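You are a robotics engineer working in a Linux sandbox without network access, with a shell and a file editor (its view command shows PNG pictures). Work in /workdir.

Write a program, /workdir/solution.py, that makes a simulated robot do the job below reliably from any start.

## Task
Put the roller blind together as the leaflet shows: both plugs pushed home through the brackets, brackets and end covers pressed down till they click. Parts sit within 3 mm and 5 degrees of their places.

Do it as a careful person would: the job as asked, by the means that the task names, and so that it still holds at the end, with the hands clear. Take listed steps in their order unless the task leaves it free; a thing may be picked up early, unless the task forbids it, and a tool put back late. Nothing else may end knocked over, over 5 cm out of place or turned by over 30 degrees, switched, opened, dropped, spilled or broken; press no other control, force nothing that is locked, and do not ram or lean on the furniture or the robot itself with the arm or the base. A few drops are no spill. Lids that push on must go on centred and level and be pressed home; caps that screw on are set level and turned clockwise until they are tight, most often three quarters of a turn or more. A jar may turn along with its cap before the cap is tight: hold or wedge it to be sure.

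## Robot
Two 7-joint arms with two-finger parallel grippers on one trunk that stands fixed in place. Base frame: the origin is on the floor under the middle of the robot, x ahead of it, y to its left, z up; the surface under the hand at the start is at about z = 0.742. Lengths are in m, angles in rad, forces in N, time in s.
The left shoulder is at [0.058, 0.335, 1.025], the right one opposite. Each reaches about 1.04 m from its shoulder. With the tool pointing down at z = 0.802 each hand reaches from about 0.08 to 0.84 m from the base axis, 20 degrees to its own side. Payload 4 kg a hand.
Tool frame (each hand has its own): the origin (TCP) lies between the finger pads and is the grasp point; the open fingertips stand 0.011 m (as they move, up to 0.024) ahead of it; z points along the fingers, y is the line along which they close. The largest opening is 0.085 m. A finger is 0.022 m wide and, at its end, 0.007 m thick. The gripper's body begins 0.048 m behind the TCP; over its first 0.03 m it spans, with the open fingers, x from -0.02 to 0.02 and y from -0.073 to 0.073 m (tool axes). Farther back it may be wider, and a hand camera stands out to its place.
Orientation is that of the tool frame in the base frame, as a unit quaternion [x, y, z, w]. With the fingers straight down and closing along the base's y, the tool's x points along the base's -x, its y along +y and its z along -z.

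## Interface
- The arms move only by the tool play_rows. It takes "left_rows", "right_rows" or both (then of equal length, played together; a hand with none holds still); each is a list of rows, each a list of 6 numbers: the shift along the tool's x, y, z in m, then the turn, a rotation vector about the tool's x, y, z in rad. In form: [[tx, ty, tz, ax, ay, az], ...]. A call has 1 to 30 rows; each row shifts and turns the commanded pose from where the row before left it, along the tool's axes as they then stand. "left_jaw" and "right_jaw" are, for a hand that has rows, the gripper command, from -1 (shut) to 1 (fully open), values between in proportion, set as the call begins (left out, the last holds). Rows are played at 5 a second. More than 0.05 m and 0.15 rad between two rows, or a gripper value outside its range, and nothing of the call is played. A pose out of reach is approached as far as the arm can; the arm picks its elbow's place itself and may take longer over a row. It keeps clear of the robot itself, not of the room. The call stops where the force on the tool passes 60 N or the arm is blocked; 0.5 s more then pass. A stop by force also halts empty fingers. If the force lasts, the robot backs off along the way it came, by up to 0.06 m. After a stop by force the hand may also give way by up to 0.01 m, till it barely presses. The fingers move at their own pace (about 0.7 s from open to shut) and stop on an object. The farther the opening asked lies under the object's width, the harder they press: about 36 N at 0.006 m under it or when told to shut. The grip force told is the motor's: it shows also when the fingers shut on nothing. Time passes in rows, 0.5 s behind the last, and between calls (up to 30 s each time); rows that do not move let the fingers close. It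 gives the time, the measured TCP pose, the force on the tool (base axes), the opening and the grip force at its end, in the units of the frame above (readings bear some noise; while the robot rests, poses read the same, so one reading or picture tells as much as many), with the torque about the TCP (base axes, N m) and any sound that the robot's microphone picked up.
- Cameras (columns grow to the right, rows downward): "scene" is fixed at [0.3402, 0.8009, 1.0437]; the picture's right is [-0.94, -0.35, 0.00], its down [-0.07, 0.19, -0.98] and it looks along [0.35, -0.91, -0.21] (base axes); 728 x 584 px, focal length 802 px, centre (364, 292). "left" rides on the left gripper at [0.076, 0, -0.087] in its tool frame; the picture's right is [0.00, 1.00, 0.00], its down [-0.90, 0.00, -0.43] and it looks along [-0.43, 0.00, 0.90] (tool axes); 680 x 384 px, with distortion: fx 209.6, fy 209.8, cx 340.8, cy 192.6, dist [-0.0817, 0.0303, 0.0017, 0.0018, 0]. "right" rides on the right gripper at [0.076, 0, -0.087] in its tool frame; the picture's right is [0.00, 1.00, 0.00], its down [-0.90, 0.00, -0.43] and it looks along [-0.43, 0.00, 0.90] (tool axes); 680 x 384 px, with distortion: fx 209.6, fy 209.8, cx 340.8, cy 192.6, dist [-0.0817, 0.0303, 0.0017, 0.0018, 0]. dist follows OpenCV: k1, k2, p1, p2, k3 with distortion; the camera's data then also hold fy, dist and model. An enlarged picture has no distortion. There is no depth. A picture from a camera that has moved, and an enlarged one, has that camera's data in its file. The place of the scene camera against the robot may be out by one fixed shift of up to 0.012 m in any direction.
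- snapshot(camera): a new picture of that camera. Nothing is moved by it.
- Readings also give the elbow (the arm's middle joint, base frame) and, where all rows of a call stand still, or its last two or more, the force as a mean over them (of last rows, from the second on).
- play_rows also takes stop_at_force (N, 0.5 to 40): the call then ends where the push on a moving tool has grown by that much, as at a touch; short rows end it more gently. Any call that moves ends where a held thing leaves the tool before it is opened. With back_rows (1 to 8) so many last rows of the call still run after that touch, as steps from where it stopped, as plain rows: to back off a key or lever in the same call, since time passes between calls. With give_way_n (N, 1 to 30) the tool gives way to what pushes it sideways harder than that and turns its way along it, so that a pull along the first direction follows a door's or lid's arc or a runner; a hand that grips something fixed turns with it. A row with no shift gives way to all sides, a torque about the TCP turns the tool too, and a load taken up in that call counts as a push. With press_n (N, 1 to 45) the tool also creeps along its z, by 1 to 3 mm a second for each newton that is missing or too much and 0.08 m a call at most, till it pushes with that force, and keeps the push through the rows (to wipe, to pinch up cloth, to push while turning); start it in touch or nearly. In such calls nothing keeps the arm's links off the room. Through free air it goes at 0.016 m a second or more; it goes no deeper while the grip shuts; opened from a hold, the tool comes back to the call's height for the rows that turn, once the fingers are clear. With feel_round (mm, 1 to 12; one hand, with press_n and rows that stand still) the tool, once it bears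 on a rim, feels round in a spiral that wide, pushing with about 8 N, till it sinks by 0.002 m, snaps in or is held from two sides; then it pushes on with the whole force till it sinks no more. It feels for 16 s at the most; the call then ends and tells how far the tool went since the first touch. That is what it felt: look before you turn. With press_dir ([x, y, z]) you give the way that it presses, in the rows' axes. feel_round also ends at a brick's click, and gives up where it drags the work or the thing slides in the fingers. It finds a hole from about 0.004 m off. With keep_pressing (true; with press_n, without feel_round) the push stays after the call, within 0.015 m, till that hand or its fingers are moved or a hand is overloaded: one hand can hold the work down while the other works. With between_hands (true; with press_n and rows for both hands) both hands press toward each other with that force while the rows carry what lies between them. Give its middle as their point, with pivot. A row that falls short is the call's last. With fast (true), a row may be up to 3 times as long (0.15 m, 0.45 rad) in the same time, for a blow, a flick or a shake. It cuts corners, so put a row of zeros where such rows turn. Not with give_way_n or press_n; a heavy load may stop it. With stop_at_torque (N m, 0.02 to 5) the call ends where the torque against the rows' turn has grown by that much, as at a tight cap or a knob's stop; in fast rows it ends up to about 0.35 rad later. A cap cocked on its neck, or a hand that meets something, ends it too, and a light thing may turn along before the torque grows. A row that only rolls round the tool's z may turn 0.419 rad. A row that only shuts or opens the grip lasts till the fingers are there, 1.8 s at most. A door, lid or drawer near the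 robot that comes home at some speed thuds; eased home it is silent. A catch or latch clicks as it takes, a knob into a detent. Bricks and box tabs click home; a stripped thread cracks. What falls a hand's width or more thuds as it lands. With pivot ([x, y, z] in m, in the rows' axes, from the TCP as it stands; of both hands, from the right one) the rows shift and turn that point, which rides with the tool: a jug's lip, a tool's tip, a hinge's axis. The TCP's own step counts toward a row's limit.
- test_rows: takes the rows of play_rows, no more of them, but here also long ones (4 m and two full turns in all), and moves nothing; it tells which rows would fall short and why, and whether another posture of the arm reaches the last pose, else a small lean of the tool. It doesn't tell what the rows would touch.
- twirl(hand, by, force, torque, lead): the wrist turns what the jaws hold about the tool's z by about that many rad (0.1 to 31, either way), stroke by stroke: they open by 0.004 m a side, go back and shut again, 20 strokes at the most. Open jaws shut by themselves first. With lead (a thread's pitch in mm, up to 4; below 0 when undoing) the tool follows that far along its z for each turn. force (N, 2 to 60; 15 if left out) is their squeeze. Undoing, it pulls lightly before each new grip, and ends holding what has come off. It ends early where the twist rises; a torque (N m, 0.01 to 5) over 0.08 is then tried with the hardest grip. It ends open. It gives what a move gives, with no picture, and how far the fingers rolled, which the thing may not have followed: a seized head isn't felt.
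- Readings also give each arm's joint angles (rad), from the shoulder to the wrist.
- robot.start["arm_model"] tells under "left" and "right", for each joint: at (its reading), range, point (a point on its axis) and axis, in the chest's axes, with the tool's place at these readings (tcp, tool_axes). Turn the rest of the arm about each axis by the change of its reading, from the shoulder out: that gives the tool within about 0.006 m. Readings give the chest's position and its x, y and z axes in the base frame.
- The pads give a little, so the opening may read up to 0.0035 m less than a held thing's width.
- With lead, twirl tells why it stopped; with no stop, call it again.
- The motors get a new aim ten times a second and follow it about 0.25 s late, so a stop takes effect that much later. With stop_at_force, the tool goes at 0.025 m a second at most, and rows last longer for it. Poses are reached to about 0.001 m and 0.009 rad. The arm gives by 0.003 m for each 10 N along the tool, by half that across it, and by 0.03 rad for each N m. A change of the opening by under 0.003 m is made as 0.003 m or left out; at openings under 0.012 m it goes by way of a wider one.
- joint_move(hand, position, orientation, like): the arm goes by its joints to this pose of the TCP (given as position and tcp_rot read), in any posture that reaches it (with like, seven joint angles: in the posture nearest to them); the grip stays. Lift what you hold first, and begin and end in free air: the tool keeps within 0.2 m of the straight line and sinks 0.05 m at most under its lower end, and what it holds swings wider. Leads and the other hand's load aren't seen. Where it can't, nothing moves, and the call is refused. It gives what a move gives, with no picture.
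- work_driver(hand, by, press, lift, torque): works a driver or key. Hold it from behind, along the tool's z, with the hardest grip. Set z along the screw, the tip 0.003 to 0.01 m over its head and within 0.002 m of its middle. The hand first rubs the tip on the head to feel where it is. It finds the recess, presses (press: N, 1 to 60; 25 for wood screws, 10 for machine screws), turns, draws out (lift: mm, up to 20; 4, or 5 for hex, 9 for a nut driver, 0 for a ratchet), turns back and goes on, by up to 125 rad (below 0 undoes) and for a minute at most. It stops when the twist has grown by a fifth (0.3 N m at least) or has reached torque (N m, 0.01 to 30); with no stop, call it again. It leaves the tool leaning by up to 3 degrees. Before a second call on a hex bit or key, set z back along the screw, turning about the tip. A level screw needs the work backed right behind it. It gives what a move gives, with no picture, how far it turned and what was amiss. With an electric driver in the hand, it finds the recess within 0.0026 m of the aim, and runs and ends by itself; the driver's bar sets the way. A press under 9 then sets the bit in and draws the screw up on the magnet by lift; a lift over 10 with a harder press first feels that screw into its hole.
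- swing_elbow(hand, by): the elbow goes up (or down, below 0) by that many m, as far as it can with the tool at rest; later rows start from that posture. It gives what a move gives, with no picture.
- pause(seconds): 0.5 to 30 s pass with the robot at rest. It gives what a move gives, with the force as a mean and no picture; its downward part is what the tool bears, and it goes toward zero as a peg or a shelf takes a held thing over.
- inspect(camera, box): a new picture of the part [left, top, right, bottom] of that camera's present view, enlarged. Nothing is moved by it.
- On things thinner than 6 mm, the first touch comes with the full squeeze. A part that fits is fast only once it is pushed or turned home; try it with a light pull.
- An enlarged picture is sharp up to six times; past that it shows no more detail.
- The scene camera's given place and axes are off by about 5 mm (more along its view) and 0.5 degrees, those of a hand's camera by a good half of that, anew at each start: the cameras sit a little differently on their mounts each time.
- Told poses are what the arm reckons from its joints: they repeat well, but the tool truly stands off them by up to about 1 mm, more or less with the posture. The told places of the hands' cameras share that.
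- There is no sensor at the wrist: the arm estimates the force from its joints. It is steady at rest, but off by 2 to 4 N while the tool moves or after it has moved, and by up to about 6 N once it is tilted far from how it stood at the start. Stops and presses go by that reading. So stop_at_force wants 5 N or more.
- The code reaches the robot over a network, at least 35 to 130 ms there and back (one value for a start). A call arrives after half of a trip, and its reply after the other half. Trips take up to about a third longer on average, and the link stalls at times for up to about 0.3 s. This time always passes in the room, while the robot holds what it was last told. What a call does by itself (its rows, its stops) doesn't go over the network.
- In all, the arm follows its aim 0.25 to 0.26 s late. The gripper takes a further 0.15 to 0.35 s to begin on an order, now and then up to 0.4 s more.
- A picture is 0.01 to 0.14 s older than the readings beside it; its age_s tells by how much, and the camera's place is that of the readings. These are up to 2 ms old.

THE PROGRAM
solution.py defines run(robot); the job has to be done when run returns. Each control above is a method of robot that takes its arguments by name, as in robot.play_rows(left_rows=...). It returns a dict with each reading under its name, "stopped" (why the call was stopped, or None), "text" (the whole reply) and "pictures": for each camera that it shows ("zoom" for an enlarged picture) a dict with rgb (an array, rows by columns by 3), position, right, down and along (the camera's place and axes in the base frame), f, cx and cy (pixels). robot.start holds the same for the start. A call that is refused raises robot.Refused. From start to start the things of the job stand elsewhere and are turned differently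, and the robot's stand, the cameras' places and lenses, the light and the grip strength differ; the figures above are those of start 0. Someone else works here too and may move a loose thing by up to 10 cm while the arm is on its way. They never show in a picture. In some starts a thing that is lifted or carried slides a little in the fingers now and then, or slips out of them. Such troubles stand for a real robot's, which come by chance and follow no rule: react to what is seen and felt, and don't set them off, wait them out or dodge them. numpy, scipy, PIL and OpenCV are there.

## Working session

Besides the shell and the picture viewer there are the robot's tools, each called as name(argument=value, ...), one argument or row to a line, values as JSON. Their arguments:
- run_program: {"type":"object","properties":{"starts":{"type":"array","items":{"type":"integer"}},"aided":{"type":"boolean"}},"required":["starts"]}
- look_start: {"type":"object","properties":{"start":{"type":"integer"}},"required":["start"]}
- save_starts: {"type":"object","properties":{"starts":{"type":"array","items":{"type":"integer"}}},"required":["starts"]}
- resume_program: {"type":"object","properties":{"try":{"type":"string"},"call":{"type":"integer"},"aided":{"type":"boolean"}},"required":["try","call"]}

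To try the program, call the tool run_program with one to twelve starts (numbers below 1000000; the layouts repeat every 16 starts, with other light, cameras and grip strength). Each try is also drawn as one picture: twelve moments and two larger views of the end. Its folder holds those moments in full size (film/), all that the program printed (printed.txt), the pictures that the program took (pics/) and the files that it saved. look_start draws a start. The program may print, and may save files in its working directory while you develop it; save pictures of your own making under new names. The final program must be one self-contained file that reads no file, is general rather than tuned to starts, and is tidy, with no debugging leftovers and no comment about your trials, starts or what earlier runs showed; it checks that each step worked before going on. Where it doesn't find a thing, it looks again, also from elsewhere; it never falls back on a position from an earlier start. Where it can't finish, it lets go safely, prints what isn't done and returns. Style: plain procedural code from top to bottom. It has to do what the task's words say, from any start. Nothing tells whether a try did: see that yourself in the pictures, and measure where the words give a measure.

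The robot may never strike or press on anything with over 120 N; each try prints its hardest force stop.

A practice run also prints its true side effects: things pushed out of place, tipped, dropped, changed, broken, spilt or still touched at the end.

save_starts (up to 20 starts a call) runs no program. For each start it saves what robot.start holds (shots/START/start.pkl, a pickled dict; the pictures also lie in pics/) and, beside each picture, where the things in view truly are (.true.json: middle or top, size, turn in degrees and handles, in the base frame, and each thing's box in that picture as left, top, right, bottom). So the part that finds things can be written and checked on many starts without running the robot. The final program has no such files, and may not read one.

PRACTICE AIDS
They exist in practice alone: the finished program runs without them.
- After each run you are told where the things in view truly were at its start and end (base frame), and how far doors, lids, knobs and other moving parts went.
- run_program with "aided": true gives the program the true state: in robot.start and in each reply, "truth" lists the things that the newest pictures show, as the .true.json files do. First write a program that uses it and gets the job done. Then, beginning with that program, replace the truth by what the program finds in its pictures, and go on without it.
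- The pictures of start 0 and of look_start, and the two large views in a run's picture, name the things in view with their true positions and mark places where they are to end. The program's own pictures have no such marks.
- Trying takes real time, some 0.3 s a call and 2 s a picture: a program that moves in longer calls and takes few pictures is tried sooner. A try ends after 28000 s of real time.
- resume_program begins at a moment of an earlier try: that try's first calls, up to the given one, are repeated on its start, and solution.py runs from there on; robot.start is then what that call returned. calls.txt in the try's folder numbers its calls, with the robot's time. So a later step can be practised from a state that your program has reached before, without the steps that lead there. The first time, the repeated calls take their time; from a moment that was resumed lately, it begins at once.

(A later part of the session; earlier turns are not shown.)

```bash
cd /workdir && ls -la . src dev && wc -l src/*.py && cat src/a_head.py src/b_shapes.py
```

```text
.:
total 60
drwxr-xr-x  8 agent agent  4096 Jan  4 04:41 .
drwxr-xr-x 22 root  root   4096 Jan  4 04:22 ..
drwxr-xr-x  2 agent agent  4096 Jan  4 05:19 dev
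drwxr-xr-x  2 agent agent  4096 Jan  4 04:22 pics
drwxr-xr-x 26 agent agent  4096 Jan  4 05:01 runs
drwxr-xr-x 78 agent agent  4096 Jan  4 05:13 shots
-rw-r--r--  1 agent agent 24593 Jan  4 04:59 solution.py
drwxr-xr-x  2 agent agent  4096 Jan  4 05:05 src
drwxr-xr-x  3 agent agent  4096 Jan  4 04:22 start0

dev:
total 11604
drwxr-xr-x 2 agent agent    4096 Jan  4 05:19 .
drwxr-xr-x 8 agent agent    4096 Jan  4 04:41 ..
-rw-r--r-- 1 agent agent    1399 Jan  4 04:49 dbg.py
-rw-r--r-- 1 agent agent    2364 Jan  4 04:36 e1.py
-rw-r--r-- 1 agent agent    4803 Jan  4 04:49 e2.py
-rw-r--r-- 1 agent agent     807 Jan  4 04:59 e3.py
-rw-r--r-- 1 agent agent   33204 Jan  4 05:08 gt.pkl
-rw-r--r-- 1 agent agent    1570 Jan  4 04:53 lay.py
-rw-r--r-- 1 agent agent    3230 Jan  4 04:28 lib0.py
-rw-r--r-- 1 agent agent    3643 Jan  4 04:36 lib1.py
-rw-r--r-- 1 agent agent 2241471 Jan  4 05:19 m.png
-rw-r--r-- 1 agent agent 2367016 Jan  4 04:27 m0.png
-rw-r--r-- 1 agent agent 2458490 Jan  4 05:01 m1.png
-rw-r--r-- 1 agent agent 2140361 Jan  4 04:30 m2.png
-rw-r--r-- 1 agent agent 2539105 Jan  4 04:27 m3.png
-rw-r--r-- 1 agent agent     814 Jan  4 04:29 mont.py
-rw-r--r-- 1 agent agent     457 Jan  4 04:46 mount0.pkl
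-rw-r--r-- 1 agent agent     873 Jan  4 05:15 sv.py
-rw-r--r-- 1 agent agent    2698 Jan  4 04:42 t1.py
-rw-r--r-- 1 agent agent     456 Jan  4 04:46 t2.py
-rw-r--r-- 1 agent agent     313 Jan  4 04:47 t3.py
-rw-r--r-- 1 agent agent     401 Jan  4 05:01 t4.py
-rw-r--r-- 1 agent agent     471 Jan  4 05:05 t5.py
-rw-r--r-- 1 agent agent    2238 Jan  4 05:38 t6.py
-rw-r--r-- 1 agent agent    2268 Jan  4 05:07 t7.py
-rw-r--r-- 1 agent agent     920 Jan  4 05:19 t8.py
-rw-r--r-- 1 agent agent    2764 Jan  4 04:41 vis.py

src:
total 52
drwxr-xr-x 2 agent agent 4096 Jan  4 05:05 .
drwxr-xr-x 8 agent agent 4096 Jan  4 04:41 ..
-rw-r--r-- 1 agent agent 2007 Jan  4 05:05 a_head.py
-rw-r--r-- 1 agent agent 7313 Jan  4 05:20 b_shapes.py
-rw-r--r-- 1 agent agent 9075 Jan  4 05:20 c_fit.py
-rw-r--r-- 1 agent agent 1543 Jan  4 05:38 d_kinds.py
-rw-r--r-- 1 agent agent 5342 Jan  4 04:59 d_move.py
-rw-r--r-- 1 agent agent 7926 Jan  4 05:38 e_find.py
   80 src/a_head.py
  139 src/b_shapes.py
  155 src/c_fit.py
   28 src/d_kinds.py
  118 src/d_move.py
  126 src/e_find.py
  646 total
"""Puts the roller blind together: brackets, roller, spring plug, idle plug, end covers.

Parts are found by fitting their edges to enlarged pictures of the hand cameras. Poses are
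4 x 4 matrices in the base frame, lengths are in m, angles in rad and forces in N.
"""
from types import SimpleNamespace as Record

import cv2
import numpy as np
from scipy import linalg, ndimage
from scipy.spatial.transform import Rotation

MM = 0.001
DEG = np.pi / 180
X, Y, Z = np.eye(3)
HANDS = ("left", "right")
OTHER = {"left": "right", "right": "left"}


class Failed(Exception):
    """A step could not be done."""


# ---------------------------------------------------------------- geometry

def rot(vector):
    return Rotation.from_rotvec(vector).as_matrix()


def rotvec(matrix):
    return Rotation.from_matrix(matrix).as_rotvec()


def frame(place=(0, 0, 0), axes=np.eye(3)):
    pose = np.eye(4)
    pose[:3, :3], pose[:3, 3] = axes, place
    return pose


def inv(pose):
    return frame(-pose[:3, :3].T @ pose[:3, 3], pose[:3, :3].T)


def apply(pose, points):
    return np.asarray(points) @ pose[:3, :3].T + pose[:3, 3]


def shifted(pose, by):
    return frame(pose[:3, 3] + by, pose[:3, :3])


def unit(vectors):
    return vectors / (np.linalg.norm(vectors, axis=-1, keepdims=True) + 1e-12)


def wrap(angle):
    return (angle + np.pi) % (2 * np.pi) - np.pi


def heading(vector):
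    return np.arctan2(vector[1], vector[0])


def apart(a, b):
    """The distance and the angle between two poses."""
    return np.linalg.norm(a[:3, 3] - b[:3, 3]), np.linalg.norm(rotvec(a[:3, :3].T @ b[:3, :3]))


# ---------------------------------------------------------------- the robot

SHOULDER = np.array([0.058, 0.335, 1.025])
UPPER_ARM, FOREARM, WRIST_TO_TOOL = 0.4208, 0.3143, 0.3095
JOINT_LIMITS = np.array([3.054, 2.199, 3.054, 2.531, 3.054, 2.042, 3.054])
WIDEST = 0.085
CAMERA = frame((0.076, 0, -0.087), rot(-25.5 * DEG * Y) @ rot(90 * DEG * Z))
PIXEL_MIDDLE = 0.5
STILL = [0.0] * 6

state = Record()


# ---------------------------------------------------------------- shapes of the parts

def loft(rings, caps=(True, True)):
    """Edges of the skin over polygons that follow each other along x.

    An edge is (start, end, normal of one face, normal of the other). Polygons that run
    counter-clockwise in y and z make a body, clockwise ones a hole.
    """
    rings = np.array(rings, float)
    ahead = np.roll(rings, -1, axis=1)
    faces = unit(np.cross(ahead[:-1] - rings[:-1], rings[1:] - rings[:-1]))
    edges = []
    for j in range(rings.shape[1]):
        sides = [-X, *faces[:, j], X]
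        for i in range(len(rings)):
            if (i > 0 or caps[0]) and (i < len(rings) - 1 or caps[1]):
                edges.append((rings[i, j], ahead[i, j], sides[i], sides[i + 1]))
            if i > 0:
                edges.append((rings[i - 1, j], rings[i, j], faces[i - 1, j - 1], faces[i - 1, j]))
    return edges


def prism(outline, start, end, caps=(True, True)):
    return loft([[(x, *corner) for corner in outline] for x in (start, end)], caps)


def circle(radius, height=0.0):
    angles = np.arange(40) * np.pi / 20
    return np.c_[radius * np.cos(angles), height + radius * np.sin(angles)]


def lathe(profile, caps=(True, True)):
    return loft([[(x, *corner) for corner in circle(radius)] for x, radius in profile], caps)


def block(low, high):
    return prism([(low[1], low[2]), (high[1], low[2]), (high[1], high[2]), (low[1], high[2])], low[0], high[0])


def brick(low, high):
    """A convex solid: the normals and the offsets of its faces."""
    return np.r_[np.eye(3), -np.eye(3)], np.r_[high, np.negative(low)]


def drum(start, end, radius):
    normals = np.c_[np.zeros(20), circle(1.0)[::2]]
    return np.r_[normals, [X, -X]], np.r_[np.full(20, 0.987 * radius), end, -start]


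def shape(edges, solids, spacing=2.0):
    """Points along the edges, and the solids that may hide them. Takes mm, gives m."""
    rows = []
    for start, end, first, second in edges:
        length = np.linalg.norm(end - start)
        count = max(1, round(length / spacing + 0.01))
        rows += [np.r_[start + (end - start) * (k + 0.5) / count, (end - start) / length, first, second, length / count]
                 for k in range(count)]
    return packed(np.array(rows) * ([MM] * 3 + [1] * 9 + [MM]), [(normals, offsets * MM) for normals, offsets in solids])


def packed(rows, solids):
    return Record(rows=rows, points=rows[:, :3], tangents=rows[:, 3:6], first=rows[:, 6:9], second=rows[:, 9:12],
                  lengths=rows[:, 12], sharp=np.sum(rows[:, 6:9] * rows[:, 9:12], axis=1) < 0.8, solids=solids)


def joined(pieces):
    """One shape out of shapes at poses."""
    rows = [np.c_[apply(pose, form.points), form.rows[:, 3:12] @ np.kron(np.eye(3), pose[:3, :3].T), form.lengths] for form, pose in pieces]
    return packed(np.vstack(rows), [(normals @ pose[:3, :3].T, offsets + normals @ pose[:3, :3].T @ pose[:3, 3])
                                    for form, pose in pieces for normals, offsets in form.solids])


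def rail_shape(length=200.0, width=28.0, height=12.0, slot=174.6, slot_x=3.5, slot_y=18.5):
    """Origin in the middle of the top face, x along the rail."""
    edges = block((-length, -width, -height), (length, width, 0))
    for x in (-slot, slot):
        corners = np.array([(x - slot_x, -slot_y, 0), (x + slot_x, -slot_y, 0), (x + slot_x, slot_y, 0), (x - slot_x, slot_y, 0)])
        edges += [(corners[k - 1], corners[k], Z, Z) for k in range(4)]
    return shape(edges, [brick((-length, -width, -height), (length, width, 0))])


def bracket_shape(thick=3.0, width=21.7, height=44.7, wide=20.0, narrow=10.9, hole=13.5, axis=23.0, tab=18.0, depth=9.7):
    """Origin in the middle between its shoulders, x through the hole, y toward the widely rounded corner."""
    halves = [[(tab, -depth), (tab, 0), (width, 0)] + [(width - r + r * np.cos(a), height - r + r * np.sin(a))
                                                       for a in np.linspace(0, np.pi / 2, 7)] for r in (wide, narrow)]
    edges = prism(halves[0] + [(-y, z) for y, z in halves[1][::-1]], -thick, thick) + prism(circle(hole, axis)[::-1], -thick, thick)
    solids = [brick((-thick, -tab, -depth), (thick, tab, axis - hole)), brick((-thick, hole, 0), (thick, width, height - wide)),
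              brick((-thick, -width, 0), (thick, -hole, height - narrow)), brick((-thick, -hole, axis + hole), (thick, 5, height - 1))]
    return shape(edges, solids, 1.5)


def plug_shape(length, shaft=12.9, head=19.55, thick=12.0, lead=3.0, tip=9.8):
    """Origin in the middle of the head's inner face, x toward the tip."""
    edges = lathe([(-thick, head - 0.8), (0.8 - thick, head), (0, head)])
    edges += lathe([(0, shaft), (length - lead, shaft), (length, tip)], (False, True))
    return shape(edges, [drum(0.8 - thick, 0, head), drum(0, length - lead, shaft)], 1.5)


def roller_shape(length=170.8, cloth=160.0, radius=22.0, tube=14.8):
    """Origin in the middle, x along the tube."""
    edges = lathe([(-cloth, radius), (cloth, radius)])
    edges += lathe([(-length, tube), (-cloth, tube)]) + lathe([(cloth, tube), (length, tube)])
    return shape(edges, [drum(-cloth, cloth, radius), drum(-length, length, tube)], 2.5)


def cover_shape(thick=11.9, width=25.55, height=25.5, gap=16.0, roof=15.45, wall=2.5, lip=2.5):
    """Origin in the middle, x along the rail, z toward the closed end."""
    half = [(gap, roof), (gap, -height), (width, -height), (width, height)]
    face = half + [(-y, z) for y, z in half[::-1]]
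    edges = [edge for edge in prism(face, -thick, thick) if edge[0][0] == edge[1][0] or abs(edge[0][1]) > gap + 1]
    solids = [brick((-thick, -width, height - wall), (thick, width, height))]
    for side in (-1, 1):
        span = sorted((side * (width - wall), side * width))
        solids.append(brick((-thick, span[0], -height), (thick, span[1], height)))
        x = sorted((side * (thick - lip), side * thick))
        solids += [brick((x[0], -width, roof), (x[1], width, height)), brick((x[0], gap, -height), (x[1], width, height)),
                   brick((x[0], -width, -height), (x[1], -gap, height))]
    return shape(edges, solids, 1.5)


def fingertip(opening):
    """How far the fingertips stand ahead of the TCP."""
    return 0.011 + 0.0533 * (np.sqrt(1 - ((opening / 2 - 0.0052) / 0.057) ** 2) - 0.756)


def hand_boxes(opening):
    """Boxes (lowest and highest corner, in mm and the tool's axes) that hold the fingers and their links."""
    tip, half = fingertip(opening) / MM, opening / 2 / MM
    knuckle = max(half + 30, 62)
    right = [((-11, half, tip - 38), (11, half + 7.5, tip)), ((-7.5, half + 7, tip - 46), (7.5, half + 13, tip - 12)),
             ((-19.5, half - 1, tip - 60), (19.5, half + 13, tip - 45)), ((-14, half + 10, tip - 62), (14, half + 31, tip - 47)),
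             ((-20, max(half - 15, 1), -50), (20, knuckle, tip - 60)), ((-20, 0, -80), (20, knuckle, -48))]
    return right + [((low[0], -high[1], low[2]), (high[0], -low[1], high[2])) for low, high in right]


RAIL, BRACKET, ROLLER, COVER = rail_shape(), bracket_shape(), roller_shape(), cover_shape()
SPRING_PLUG, IDLE_PLUG = plug_shape(55.0), plug_shape(28.0)
SUNK_BRACKET = packed(BRACKET.rows[BRACKET.points[:, 2] > 0.1 * MM], BRACKET.solids)
```

```bash
cd /workdir && cat src/c_fit.py src/d_kinds.py
```

```text
# ---------------------------------------------------------------- fitting shapes to pictures

def make_view(hand, picture, hiders):
    """An enlarged picture as brightness and two colour contrasts, with its camera."""
    level = np.float32(state.lens[hand]["rgb"].mean())
    logs = np.log(cv2.GaussianBlur(picture["rgb"].astype(np.float32), (0, 0), 0.8 if level > 30 else 1.2) * 95 / level + 12)
    red, green, blue = np.moveaxis(logs, 2, 0)
    image = np.dstack([logs.mean(axis=2), 3 * (blue - (red + green) / 2), 2 * (red - green)])
    axes = Rotation.from_matrix(np.array([picture["right"], picture["down"], picture["along"]]).T).as_matrix()
    return Record(hand=hand, image=image, told=frame(picture["position"], axes), f=picture["f"],
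                  centre=np.array([picture["cx"], picture["cy"]]) - PIXEL_MIDDLE, shift=np.eye(4), hiders=hiders)


def camera_of(view):
    return view.told @ state.mount[view.hand] @ view.shift


def pixels(view, points):
    """Where points given in the camera's axes lie in the picture."""
    return points[..., :2] / np.maximum(points[..., 2:], 1e-3) * view.f + view.centre


def sample(image, where):
    flat = where.reshape(-1, 2).astype(np.float32)
    grid = np.pad(flat, ((0, -len(flat) % 512), (0, 0))).reshape(-1, 512, 2)
    values = cv2.remap(image, grid, None, cv2.INTER_LINEAR, borderMode=cv2.BORDER_REPLICATE)
    return values.reshape(-1, *image.shape[2:])[:len(flat)].reshape(*where.shape[:-1], *image.shape[2:])


def in_picture(view, where, margin):
    return np.all((where > margin) & (where < np.array(view.image.shape[1::-1]) - 1 - margin), axis=-1)


def hidden(points, eye, solids, margin):
    """Which points lie behind one of the solids, these grown by margin."""
    covered = np.zeros(len(points), bool)
    for normals, offsets in solids:
        room = offsets + margin - points @ normals.T
        rate = (eye - points) @ normals.T
        crossing = room / np.where(np.abs(rate) < 1e-12, 1e-12, rate)
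        enter = np.where(rate < 0, crossing, 0).max(axis=1)
        leave = np.where(rate >= 0, crossing, 1).min(axis=1)
        covered |= np.maximum(enter, 0) < np.minimum(leave, 1)
    return covered


def outline(form, pose, view, hiders=None):
    """The edge points of a shape that face the camera, with their outward normals in the picture.

    With hiders (solids, their pose, a margin), only those in the picture and not behind these.
    """
    camera = camera_of(view)
    to_camera = inv(camera) @ pose
    eye = inv(to_camera)[:3, 3]
    sight = unit(eye - form.points)
    first, second = np.sum(sight * form.first, axis=1), np.sum(sight * form.second, axis=1)
    rim = first * second < 0
    seen = apply(to_camera, form.points)
    keep = (rim | form.sharp & (np.minimum(first, second) > 0) | (first == second) & (first > 0.1)) & (seen[:, 2] > 0.03)
    index = np.flatnonzero(keep & (in_picture(view, pixels(view, seen), 4) | (hiders is None)))
    index = index[~hidden(form.points[index], eye, form.solids, -0.15 * MM)]
    for solids, place, margin in hiders or []:
        index = index[~hidden(apply(inv(place) @ pose, form.points[index]), apply(inv(place), camera[:3, 3]), solids, margin)]
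    across = np.cross(sight[index], form.tangents[index])
    lengths = form.lengths[index] * np.linalg.norm(across, axis=1)
    across *= np.where(np.sum(across * (form.first + form.second)[index], axis=1) < 0, -1, 1)[:, None]
    normals = unit((across @ to_camera[:3, :3].T)[:, :2])
    return Record(index=index, seen=seen[index], where=pixels(view, seen[index]), normals=normals,
                  lengths=lengths, rim=rim[index])


def find_edges(item, view, tolerance, others):
    """Looks across each edge of a body for the edge in the picture, about tolerance far."""
    edge = outline(item.form, item.pose, view, view.hiders + [(other.form.solids, other.pose, 0.3 * MM) for other in others])
    if len(edge.index) < 5:
        return None
    scale = view.f / np.median(edge.seen[:, 2])
    spread = max(tolerance * scale, 1.0)
    steps = np.arange(-int(2 * spread + 3), int(2 * spread + 3) + 1)
    along = edge.normals[:, ::-1] * [1, -1] * max(0.35 * MM * scale, 0.7)
    where = edge.where[:, None] + steps[None, :, None] * edge.normals[:, None]
    profile = sum(sample(view.image, where + k * along[:, None]) for k in (-1, 0, 1)) / 3
    slope = np.linalg.norm(np.gradient(ndimage.gaussian_filter1d(profile, 0.6 + 0.06 * spread, axis=1), axis=1), axis=2)
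    slope *= in_picture(view, where, 1)
    left, middle, right = slope[:, :-2], slope[:, 1:-1], slope[:, 2:]
    merit = (middle >= left) * (middle > right) * middle ** 2 / (middle + 0.08) ** 1.5 * np.exp(-0.5 * (steps[1:-1] / spread) ** 2)
    rows, best = np.arange(len(merit)), merit.argmax(axis=1)
    left, middle, right = left[rows, best], middle[rows, best], right[rows, best]
    offset = steps[1:-1][best] + np.clip(0.5 * (right - left) / np.maximum(2 * middle - left - right, 1e-6), -1, 1)
    target = edge.where + offset[:, None] * edge.normals
    edge.planes = unit(np.c_[edge.normals, -np.sum(edge.normals * (target - view.centre), axis=1) / view.f])
    edge.strength = (merit.max(axis=1) > 0) * middle ** 2 / (middle ** 2 + 0.025 ** 2)
    edge.noise = np.hypot(0.15 * MM, 0.5 / scale)
    edge.miss = np.abs(offset) / scale
    return edge


def body(form, pose, spread, axes=np.eye(3)):
    """A shape that may lie spread far from a pose, along and about the given axes."""
    return Record(form=form, pose=pose, spread=np.array(spread), axes=axes)


def fit(bodies, views, start, calibrate=()):
    """Moves bodies till their edges lie on those in the views, looking about start far for them.

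    The first view sets the frame, the others may shift a little against it. The cameras of the
    hands in calibrate get their mounts corrected too. Each body is given the length of its
    edges in view and the share of it that was found.
    """
    blocks = [(item.pose, np.kron(np.eye(2), item.axes), item.spread) for item in bodies]
    for view in views:
        view.shift = np.eye(4)
        slack = 1e-3 if view is views[0] else 1 if view.hand == views[0].hand else 3
        blocks.append((np.eye(4), np.eye(6), slack * np.repeat([0.5 * MM, 0.06 * DEG], 3)))
    blocks += [(np.eye(4), np.eye(6), np.repeat([3 * MM, 0.4 * DEG], 3)) for _ in calibrate]
    prior = linalg.block_diag(*[basis @ np.diag(spread ** -2) @ basis.T for _, basis, spread in blocks])
    tolerances = [start * 0.6 ** k for k in range(12) if start * 0.6 ** k > 0.35 * MM] + [0.35 * MM] * 2
    for tolerance in tolerances:
        found = [(i, j, edge) for i, item in enumerate(bodies) for j, view in enumerate(views)
                 if (edge := find_edges(item, view, tolerance, [other for other in bodies if other is not item]))]
        for _ in range(3):
            poses = [item.pose for item in bodies] + [view.shift for view in views] + [state.mount[hand] for hand in calibrate]
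            errors = [np.r_[now[:3, 3] - then[:3, 3], rotvec(now[:3, :3] @ then[:3, :3].T)] for now, (then, _, _) in zip(poses, blocks)]
            normal, pull = prior.copy(), prior @ np.concatenate(errors)
            for i, j, edge in found:
                camera, pose = camera_of(views[j]), bodies[i].pose
                arms = bodies[i].form.points[edge.index] @ pose[:3, :3].T
                seen = apply(inv(camera), arms + pose[:3, 3])
                miss = np.sum(seen * edge.planes, axis=1)
                planes = edge.planes @ camera[:3, :3].T
                rates = np.zeros((len(miss), len(blocks), 6))
                rates[:, i] = np.c_[planes, np.cross(arms, planes)]
                rates[:, len(bodies) + j] = -np.c_[edge.planes, np.cross(seen, edge.planes)]
                if views[j].hand in calibrate:
                    rates[:, calibrate.index(views[j].hand) - len(calibrate)] = rates[:, len(bodies) + j]
                rates = rates.reshape(len(miss), -1)
                weights = edge.strength * edge.lengths / (8 * MM) / edge.noise ** 2
                weights /= (1 + (miss / max(0.8 * tolerance, 1.5 * edge.noise)) ** 2) ** 2
                normal += rates.T @ (rates * weights[:, None])
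                pull += rates.T @ (weights * miss)
            steps = -np.linalg.solve(normal, pull).reshape(-1, 6)
            poses = [frame(pose[:3, 3] + step[:3], rot(step[3:]) @ pose[:3, :3]) for pose, step in zip(poses, steps)]
            for item in bodies:
                item.pose = poses.pop(0)
            for view in views:
                view.shift = poses.pop(0)
            state.mount.update(zip(calibrate, poses))
    for i, item in enumerate(bodies):
        edges = [edge for k, _, edge in found if k == i]
        matched = sum(np.sum(edge.lengths * edge.strength * np.exp(-0.5 * (edge.miss / (2 * edge.noise)) ** 2)) for edge in edges)
        item.length = sum(edge.lengths.sum() for edge in edges)
        item.share = matched / max(item.length, 0.03)
        item.doubt = np.sqrt(np.diag(np.linalg.inv(normal)))[6 * i:6 * i + 6]
    return bodies[0]


# ---------------------------------------------------------------- the parts

FULL, HALF = 2 * np.pi, np.pi
GREY_BLUENESS = -0.28
GREY, DARK = [(-0.9, 2), (0.4, 9), (-0.7, 0.15)], [(-9, -0.3), (0.5, 9), (-0.7, 0.15)]
BLUE, ORANGE = [(-1.2, 1), (0.9, 9), (-9, 0.05)], [(-2, 0.5), (-99, -0.3), (0.3, 9)]


def rest(form, height, pitch=0.0, roll=0.0, turn=FULL, middle=(0, 0, 0)):
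    """A way to rest on the table: the origin height mm up, the middle over the z axis. It looks the same after turn."""
    axes = rot(pitch * DEG * Y) @ rot(roll * DEG * X)
    return Record(form=form, pose=frame((height * Z - axes @ middle * [1, 1, 0]) * MM, axes), turn=turn)


KINDS = {
    "rail": Record(radius=0.2, colour=GREY, rests=[rest(RAIL, 12, turn=HALF)]),
    "bracket": Record(radius=0.025, colour=DARK,
                      rests=[rest(SUNK_BRACKET, 13.8), rest(BRACKET, 3, 90, middle=18 * Z), rest(BRACKET, 3, -90, middle=18 * Z)]),
    "roller": Record(radius=0.17, colour=BLUE, rests=[rest(ROLLER, 26, turn=HALF)]),
    "spring plug": Record(radius=0.035, colour=ORANGE,
                          rests=[rest(SPRING_PLUG, 19.4, 7.3, middle=20 * X), rest(SPRING_PLUG, 12, -90, turn=0.1)]),
    "idle plug": Record(radius=0.025, colour=GREY,
                        rests=[rest(IDLE_PLUG, 18.9, 14.9, middle=8 * X), rest(IDLE_PLUG, 12, -90, turn=0.1)]),
    "cover": Record(radius=0.03, colour=GREY,
                    rests=[rest(COVER, 11.9, 90), rest(COVER, 25.5, turn=HALF), rest(COVER, 25.5, 0, 90), rest(COVER, 25.5, 0, 180, HALF)]),
}
```

```bash
cd /workdir && cat src/d_move.py src/e_find.py
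```

```text
# ---------------------------------------------------------------- moving the arms

def act(name, **arguments):
    reply = getattr(state.robot, name)(**arguments)
    state.last = reply
    if "left_position" in reply:
        state.reading = reply
    return reply


def tool(hand):
    return frame(state.reading[f"{hand}_position"], Rotation.from_quat(state.reading[f"{hand}_tcp_rot"]).as_matrix())


def gap(hand):
    return state.reading[f"{hand}_finger_gap"]


def force(hand):
    return np.array(state.reading[f"{hand}_contact_force"])


def upright(yaw, lean=0.0, toward=0.0):
    """Tool axes with the camera's side at the heading yaw, the fingers leaning from straight down toward a heading."""
    return rot(lean * np.array([np.sin(toward), -np.cos(toward), 0])) @ rot(yaw * Z) @ np.diag([1.0, -1, -1])


def euler(axes, bent_back=False):
    """Angles about z, y and z again of a stack of rotations."""
    sign = -1 if bent_back else 1
    return np.c_[np.arctan2(sign * axes[:, 1, 2], sign * axes[:, 0, 2]), sign * np.arccos(np.clip(axes[:, 2, 2], -1, 1)),
                 np.arctan2(sign * axes[:, 2, 1], -sign * axes[:, 2, 0])]


def posture(hand, pose):
    """The easiest joint angles for a tool pose and how awkward they are (inf when out of reach)."""
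    side = 1 if hand == "left" else -1
    reach = pose[:3, 3] - WRIST_TO_TOOL * pose[:3, 2] - SHOULDER * [1, side, 1]
    distance = np.linalg.norm(reach)
    if not 0.27 < distance < UPPER_ARM + FOREARM - 0.008:
        return None, np.inf
    along = reach / distance
    ahead = (distance ** 2 + UPPER_ARM ** 2 - FOREARM ** 2) / (2 * distance)
    sideways = unit(np.cross(Z, along))
    swivel = np.radians(np.arange(-30, 61, 10))
    out = np.cos(swivel)[:, None] * np.cross(along, sideways) + side * np.sin(swivel)[:, None] * sideways
    upper = (ahead * along + np.sqrt(UPPER_ARM ** 2 - ahead ** 2) * out) / UPPER_ARM
    fore = unit(reach - UPPER_ARM * upper)
    hinge = unit(np.cross(upper, fore))
    shoulder = euler(np.stack([np.cross(hinge, upper), hinge, upper], axis=2))
    elbow = np.arccos(np.sum(upper * fore, axis=1))
    wrist = np.stack([np.cross(hinge, fore), hinge, fore], axis=1) @ pose[:3, :3] @ np.diag([-1.0, -1, 1])
    joints = np.vstack([np.c_[shoulder, elbow, euler(wrist, back)] for back in (False, True)]) * [-side, 1, side, 1, side, 1, side]
    room = (JOINT_LIMITS - np.abs(joints)).min(axis=1)
    cost = (0.4 * np.tile(swivel - 0.15, 2) ** 2 + 0.15 * joints[:, 4] ** 2 + 0.03 * joints[:, 6] ** 2
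            + 3 * np.maximum(0.45 - np.abs(joints[:, 5]), 0) + 4 * np.maximum(0.5 - room, 0)
            + 2 * np.maximum(0.7 - joints[:, 3], 0) + np.where(room < 0.12, np.inf, 0))
    return joints[cost.argmin()], cost.min()


def rows_between(start, goal, step=0.03):
    turn = rotvec(start[:3, :3].T @ goal[:3, :3])
    way = start[:3, :3].T @ (goal[:3, 3] - start[:3, 3])
    count = max(1, int(np.ceil(max(np.linalg.norm(way) / step, np.linalg.norm(turn) / 0.12))))
    return [np.r_[rot(-turn * k / count) @ way / count, turn / count].tolist() for k in range(count)]


def play(hand, rows, opening=None, **options):
    if opening is not None:
        options[f"{hand}_jaw"] = float(np.clip(2 * opening / WIDEST - 1, -1, 1))
    for first in range(0, len(rows), 30):
        reply = act("play_rows", **{f"{hand}_rows": rows[first:first + 30]}, **options)
        if reply["stopped"]:
            break
    return reply


def aim(hand):
    """The commanded pose: the last goal while the tool is there, else the pose that is read."""
    distance, angle = apart(state.aim[hand], tool(hand))
    return state.aim[hand] if distance < 1.8 * MM and angle < 1.0 * DEG else tool(hand)


def glide(hand, goal, step=0.03, **options):
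    """Moves the tool along a straight line."""
    rows = rows_between(aim(hand), goal, step) + [STILL]
    state.aim[hand] = goal
    return play(hand, rows, **options)


def joint_move(hand, goal):
    state.aim[hand] = goal
    return act("joint_move", hand=hand, position=goal[:3, 3].tolist(), like=posture(hand, goal)[0].tolist(),
               orientation=Rotation.from_matrix(goal[:3, :3]).as_quat().tolist())


def look(hand, point, half):
    """An enlarged view round a point, about half wide to its top and its bottom."""
    lens = state.lens[hand]
    seen = apply(inv(tool(hand) @ CAMERA @ state.mount[hand]), point)
    flat = seen[:2] / seen[2]
    square = flat @ flat
    middle = lens["f"] * flat * (1 + lens["dist"][0] * square + lens["dist"][1] * square ** 2) + [lens["cx"], lens["cy"]]
    size = np.array(lens["rgb"].shape[1::-1])
    box = size * np.clip(2 * half * lens["f"] / seen[2] / size[1], 1 / 6, 1)
    corner = np.clip(middle - box / 2, 0, size - box)
    reply = act("inspect", camera=hand, box=np.r_[corner, corner + box].round().astype(int).tolist())
    view = make_view(hand, reply["pictures"]["zoom"], tool(hand), gap(hand))
    view.hiders = [([(n, d * MM) for n, d in (brick(*box) for box in hand_boxes(gap(hand)))], tool(hand), 0.4 * MM)]
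    return view


def viewpoint(point, axes, distance, above=0.25):
    """The tool pose from which the camera sees a point at a distance, above its picture's middle by an angle."""
    sight = apply(CAMERA, distance * np.array([0, -np.sin(above), np.cos(above)]))
    return frame(point - axes @ sight, axes)



# ---------------------------------------------------------------- finding things on the table

CELL = 0.004
MAP = np.stack(np.meshgrid(np.arange(0.1, 1.1, CELL), np.arange(-0.6, 0.8, CELL), indexing="ij"), axis=-1)
ON_TABLE = [8 * MM, 8 * MM, 1.5 * MM, 0.5 * DEG, 0.5 * DEG, 10 * DEG]


def add_edge_maps(view):
    """Gives a view the strength of its sharp edges, and that in each of eight directions."""
    across, down = (cv2.Sobel(view.image, cv2.CV_32F, *order, scale=1 / 8) for order in ((1, 0), (0, 1)))
    xx, yy, xy = (np.sum(a * b, axis=2) for a, b in ((across, across), (down, down), (across, down)))
    slope = np.sqrt(np.hypot(xx - yy, 2 * xy))
    sharp = np.maximum(slope - cv2.GaussianBlur(slope, (0, 0), 3), 0)
    angle = np.arctan2(2 * xy, xx - yy) / 2
    grain = cv2.medianBlur(np.clip(slope * 2000, 0, 255).astype(np.uint8), 61) / np.float32(2000)
    view.busy = cv2.dilate((cv2.blur(sharp, (3, 3)) > np.clip(1.8 * grain, 0.016, 0.04 if state.lens[view.hand]['rgb'].mean() > 30 else 0.08)).astype(np.float32), np.ones((5, 5)))
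    view.directed = np.array([sharp ** 2 / (sharp ** 2 + 0.025 ** 2) * np.cos(angle - k * np.pi / 8) ** 8 for k in range(8)])


def map_table(views):
    """Marks the cells of the table that are bare, and guesses how high things stand on the others."""
    points = np.dstack([MAP, np.full(MAP.shape[:2], state.table)])
    seen, busy = np.zeros((2, *MAP.shape[:2]), bool)
    for view in views:
        where = pixels(view, apply(inv(camera_of(view)), points))
        inside = in_picture(view, where, 3)
        for solids, place, _ in view.hiders:
            inside[inside] = ~hidden(apply(inv(place), points[inside]), apply(inv(place), camera_of(view)[:3, 3]), solids, 4 * MM)
        seen |= inside
        busy |= inside & (sample(view.busy, where) > 0.5)
    specks, _ = ndimage.label(busy, np.ones((3, 3)))
    busy &= np.bincount(specks.ravel())[specks] > 15
    patches, _ = ndimage.label(ndimage.binary_erosion(seen & ~busy, iterations=2))
    bare = ndimage.binary_dilation(patches == np.bincount(patches[patches > 0]).argmax(), iterations=2)
    hull = cv2.convexHull(np.argwhere(bare)[:, ::-1].astype(np.int32))
    top = cv2.fillConvexPoly(np.zeros(bare.shape, np.uint8), hull, 1)
    state.taken = (cv2.dilate(top, np.ones((25, 25))) > 0) & ndimage.binary_dilation(~bare, iterations=3)
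    state.room = ndimage.distance_transform_edt(bare) * CELL
    state.depth = ndimage.distance_transform_edt(~bare) * CELL
    for hand in {view.hand for view in views}:
        spots = [(view, pixels(view, apply(inv(camera_of(view)), points[state.room > 0.01]))) for view in views if view.hand == hand]
        state.table_colour[hand] = np.median(np.vstack([sample(view.image, where[in_picture(view, where, 3)]) for view, where in spots]), axis=0)


def coloured(kind, view):
    """Where a view has a kind's colour. Colours count from the table's, blueness in steps from that to grey."""
    table = state.table_colour[view.hand]
    low, high = np.transpose(kind.colour)
    contrast = (cv2.blur(view.image, (3, 3)) - table) / [1, max(GREY_BLUENESS - table[1], 0.25), 1]
    return cv2.morphologyEx(np.all((contrast > low) & (contrast < high), axis=2).astype(np.float32), cv2.MORPH_OPEN, np.ones((3, 3)))


def lone_patches(mask, view, radius):
    """The patches of a mask that are about as large as a part."""
    _, labels, sizes, _ = cv2.connectedComponentsWithStats(mask.astype(np.uint8))
    extent = sizes[:, 2:4].max(axis=1) / view.f * (camera_of(view)[2, 3] - state.table)
    return mask * ((extent > 0.8 * radius) & (extent < 5 * radius))[labels]


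def colour_contrast(kind, item, views):
    """How much more of a kind's colour there is just inside a body's silhouette than outside it."""
    found = [np.zeros(3)]
    for view in views:
        edge = outline(item.form, item.pose, view, view.hiders)
        if edge.rim.any():
            step = edge.normals * view.f * MM / edge.seen[:, 2:]
            inside, outside = sample(coloured(kind, view), np.array([edge.where - 2 * step, edge.where + 4 * step]))
            found.append((inside - 0.7 * outside)[edge.rim])
    return np.concatenate(found).mean()


def resting(way, place, yaw):
    return frame((*place[:2], state.table), rot(yaw * Z)) @ way.pose


def spaced(weights, count):
    """So many indices, each standing for the same sum of weights."""
    sums = np.cumsum(weights)
    return np.searchsorted(sums, (np.arange(count) + 0.5) / count * sums[-1])


def candidates(kind, way, views, count, lone):
    """The poses of a part at rest whose outlines best meet the edges and the colours in the views."""
    every = 1 if kind.radius < 0.1 else 3
    places = MAP[::every, ::every][state.taken[::every, ::every]]
    middles = np.c_[places, np.full(len(places), state.table + apply(way.pose, way.form.points)[:, 2].mean())]
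    masks = [coloured(kind, view) for view in views]
    spots = [pixels(view, apply(inv(camera_of(view)), middles)) for view in views]
    patches = [lone_patches(mask, view, kind.radius) for view, mask in zip(views, masks)] if lone else masks
    likely = np.any([in_picture(view, where, 0) & (sample(cv2.blur(patch, (41, 41)), where) > 0.08)
                     for view, where, patch in zip(views, spots, patches)], axis=0)
    yaws = np.linspace(0, way.turn, int(np.ceil(way.turn * kind.radius / (1.4 * every * CELL))), endpoint=False)
    form = packed(way.form.rows[::1 + len(way.form.rows) // 1000 * 2], way.form.solids)
    sums = np.zeros((4, len(yaws), len(places)))
    tiles = np.unique(np.floor(places / 0.2), axis=0, return_inverse=True)[1].ravel()
    for view, where, mask in zip(views, spots, masks):
        to_camera = inv(camera_of(view))
        slack = np.ones((int(every * CELL * view.f / 0.7) * 2 + 1,) * 2)
        planes = [cv2.dilate(plane, slack) for plane in (*view.directed, mask)] + [cv2.erode(mask, slack), np.ones_like(mask)]
        planes = np.pad([cv2.blur(plane, (3, 3)) for plane in planes], ((0, 0), (1, 1), (1, 1)))
        near = likely & in_picture(view, where, -0.7 * kind.radius * view.f / 0.35)
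        for tile in np.unique(tiles[near]):
            members = np.flatnonzero(near & (tiles == tile))
            middle = places[members].mean(axis=0)
            offsets = ((places[members] - middle) @ to_camera[:3, :2].T).astype(np.float32)
            for k, yaw in enumerate(yaws):
                edge = outline(form, resting(way, middle, yaw), view)
                direction = np.round(np.arctan2(edge.normals[:, 1], edge.normals[:, 0]) * 8 / np.pi).astype(int) % 8
                weights = edge.lengths / np.sqrt(ndimage.uniform_filter1d(np.bincount(direction, edge.lengths, 8), 3, mode="wrap")[direction] + 1e-6)
                lines, rim = spaced(weights * np.where(edge.rim, 1, 0.4), 40), spaced(weights * edge.rim, 20)
                outward = np.c_[edge.normals[rim], np.zeros(20)] * MM
                points = np.r_[edge.seen[lines], edge.seen[rim] - 2 * outward, edge.seen[rim] + 6 * outward, edge.seen[rim]]
                plane = np.r_[direction[lines], np.repeat([8, 9, 10], 20)]
                spot = pixels(view, points[:, None].astype(np.float32) + offsets) + 1.5
                column, row = np.moveaxis(np.clip(spot, 0, np.array(planes.shape[:0:-1]) - 1).astype(int), 2, 0)
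                sums[:, k, members] += [part.mean(axis=0) for part in np.split(planes[plane[:, None], row, column], [40, 60, 80])]
    edges, inside, outside = sums[:3] / (sums[3] + 0.15)
    scores, poses = edges * (inside - 0.7 * outside), []
    for _ in range(count):
        k, j = np.unravel_index(scores.argmax(), scores.shape)
        poses.append((resting(way, places[j], yaws[k]), scores[k, j]))
        turned = np.abs(wrap((yaws - yaws[k]) * FULL / way.turn)) * way.turn / FULL
        scores[np.ix_(turned < 0.5, np.linalg.norm(places - places[j], axis=1) < 0.015 * every)] = 0
    return poses
```

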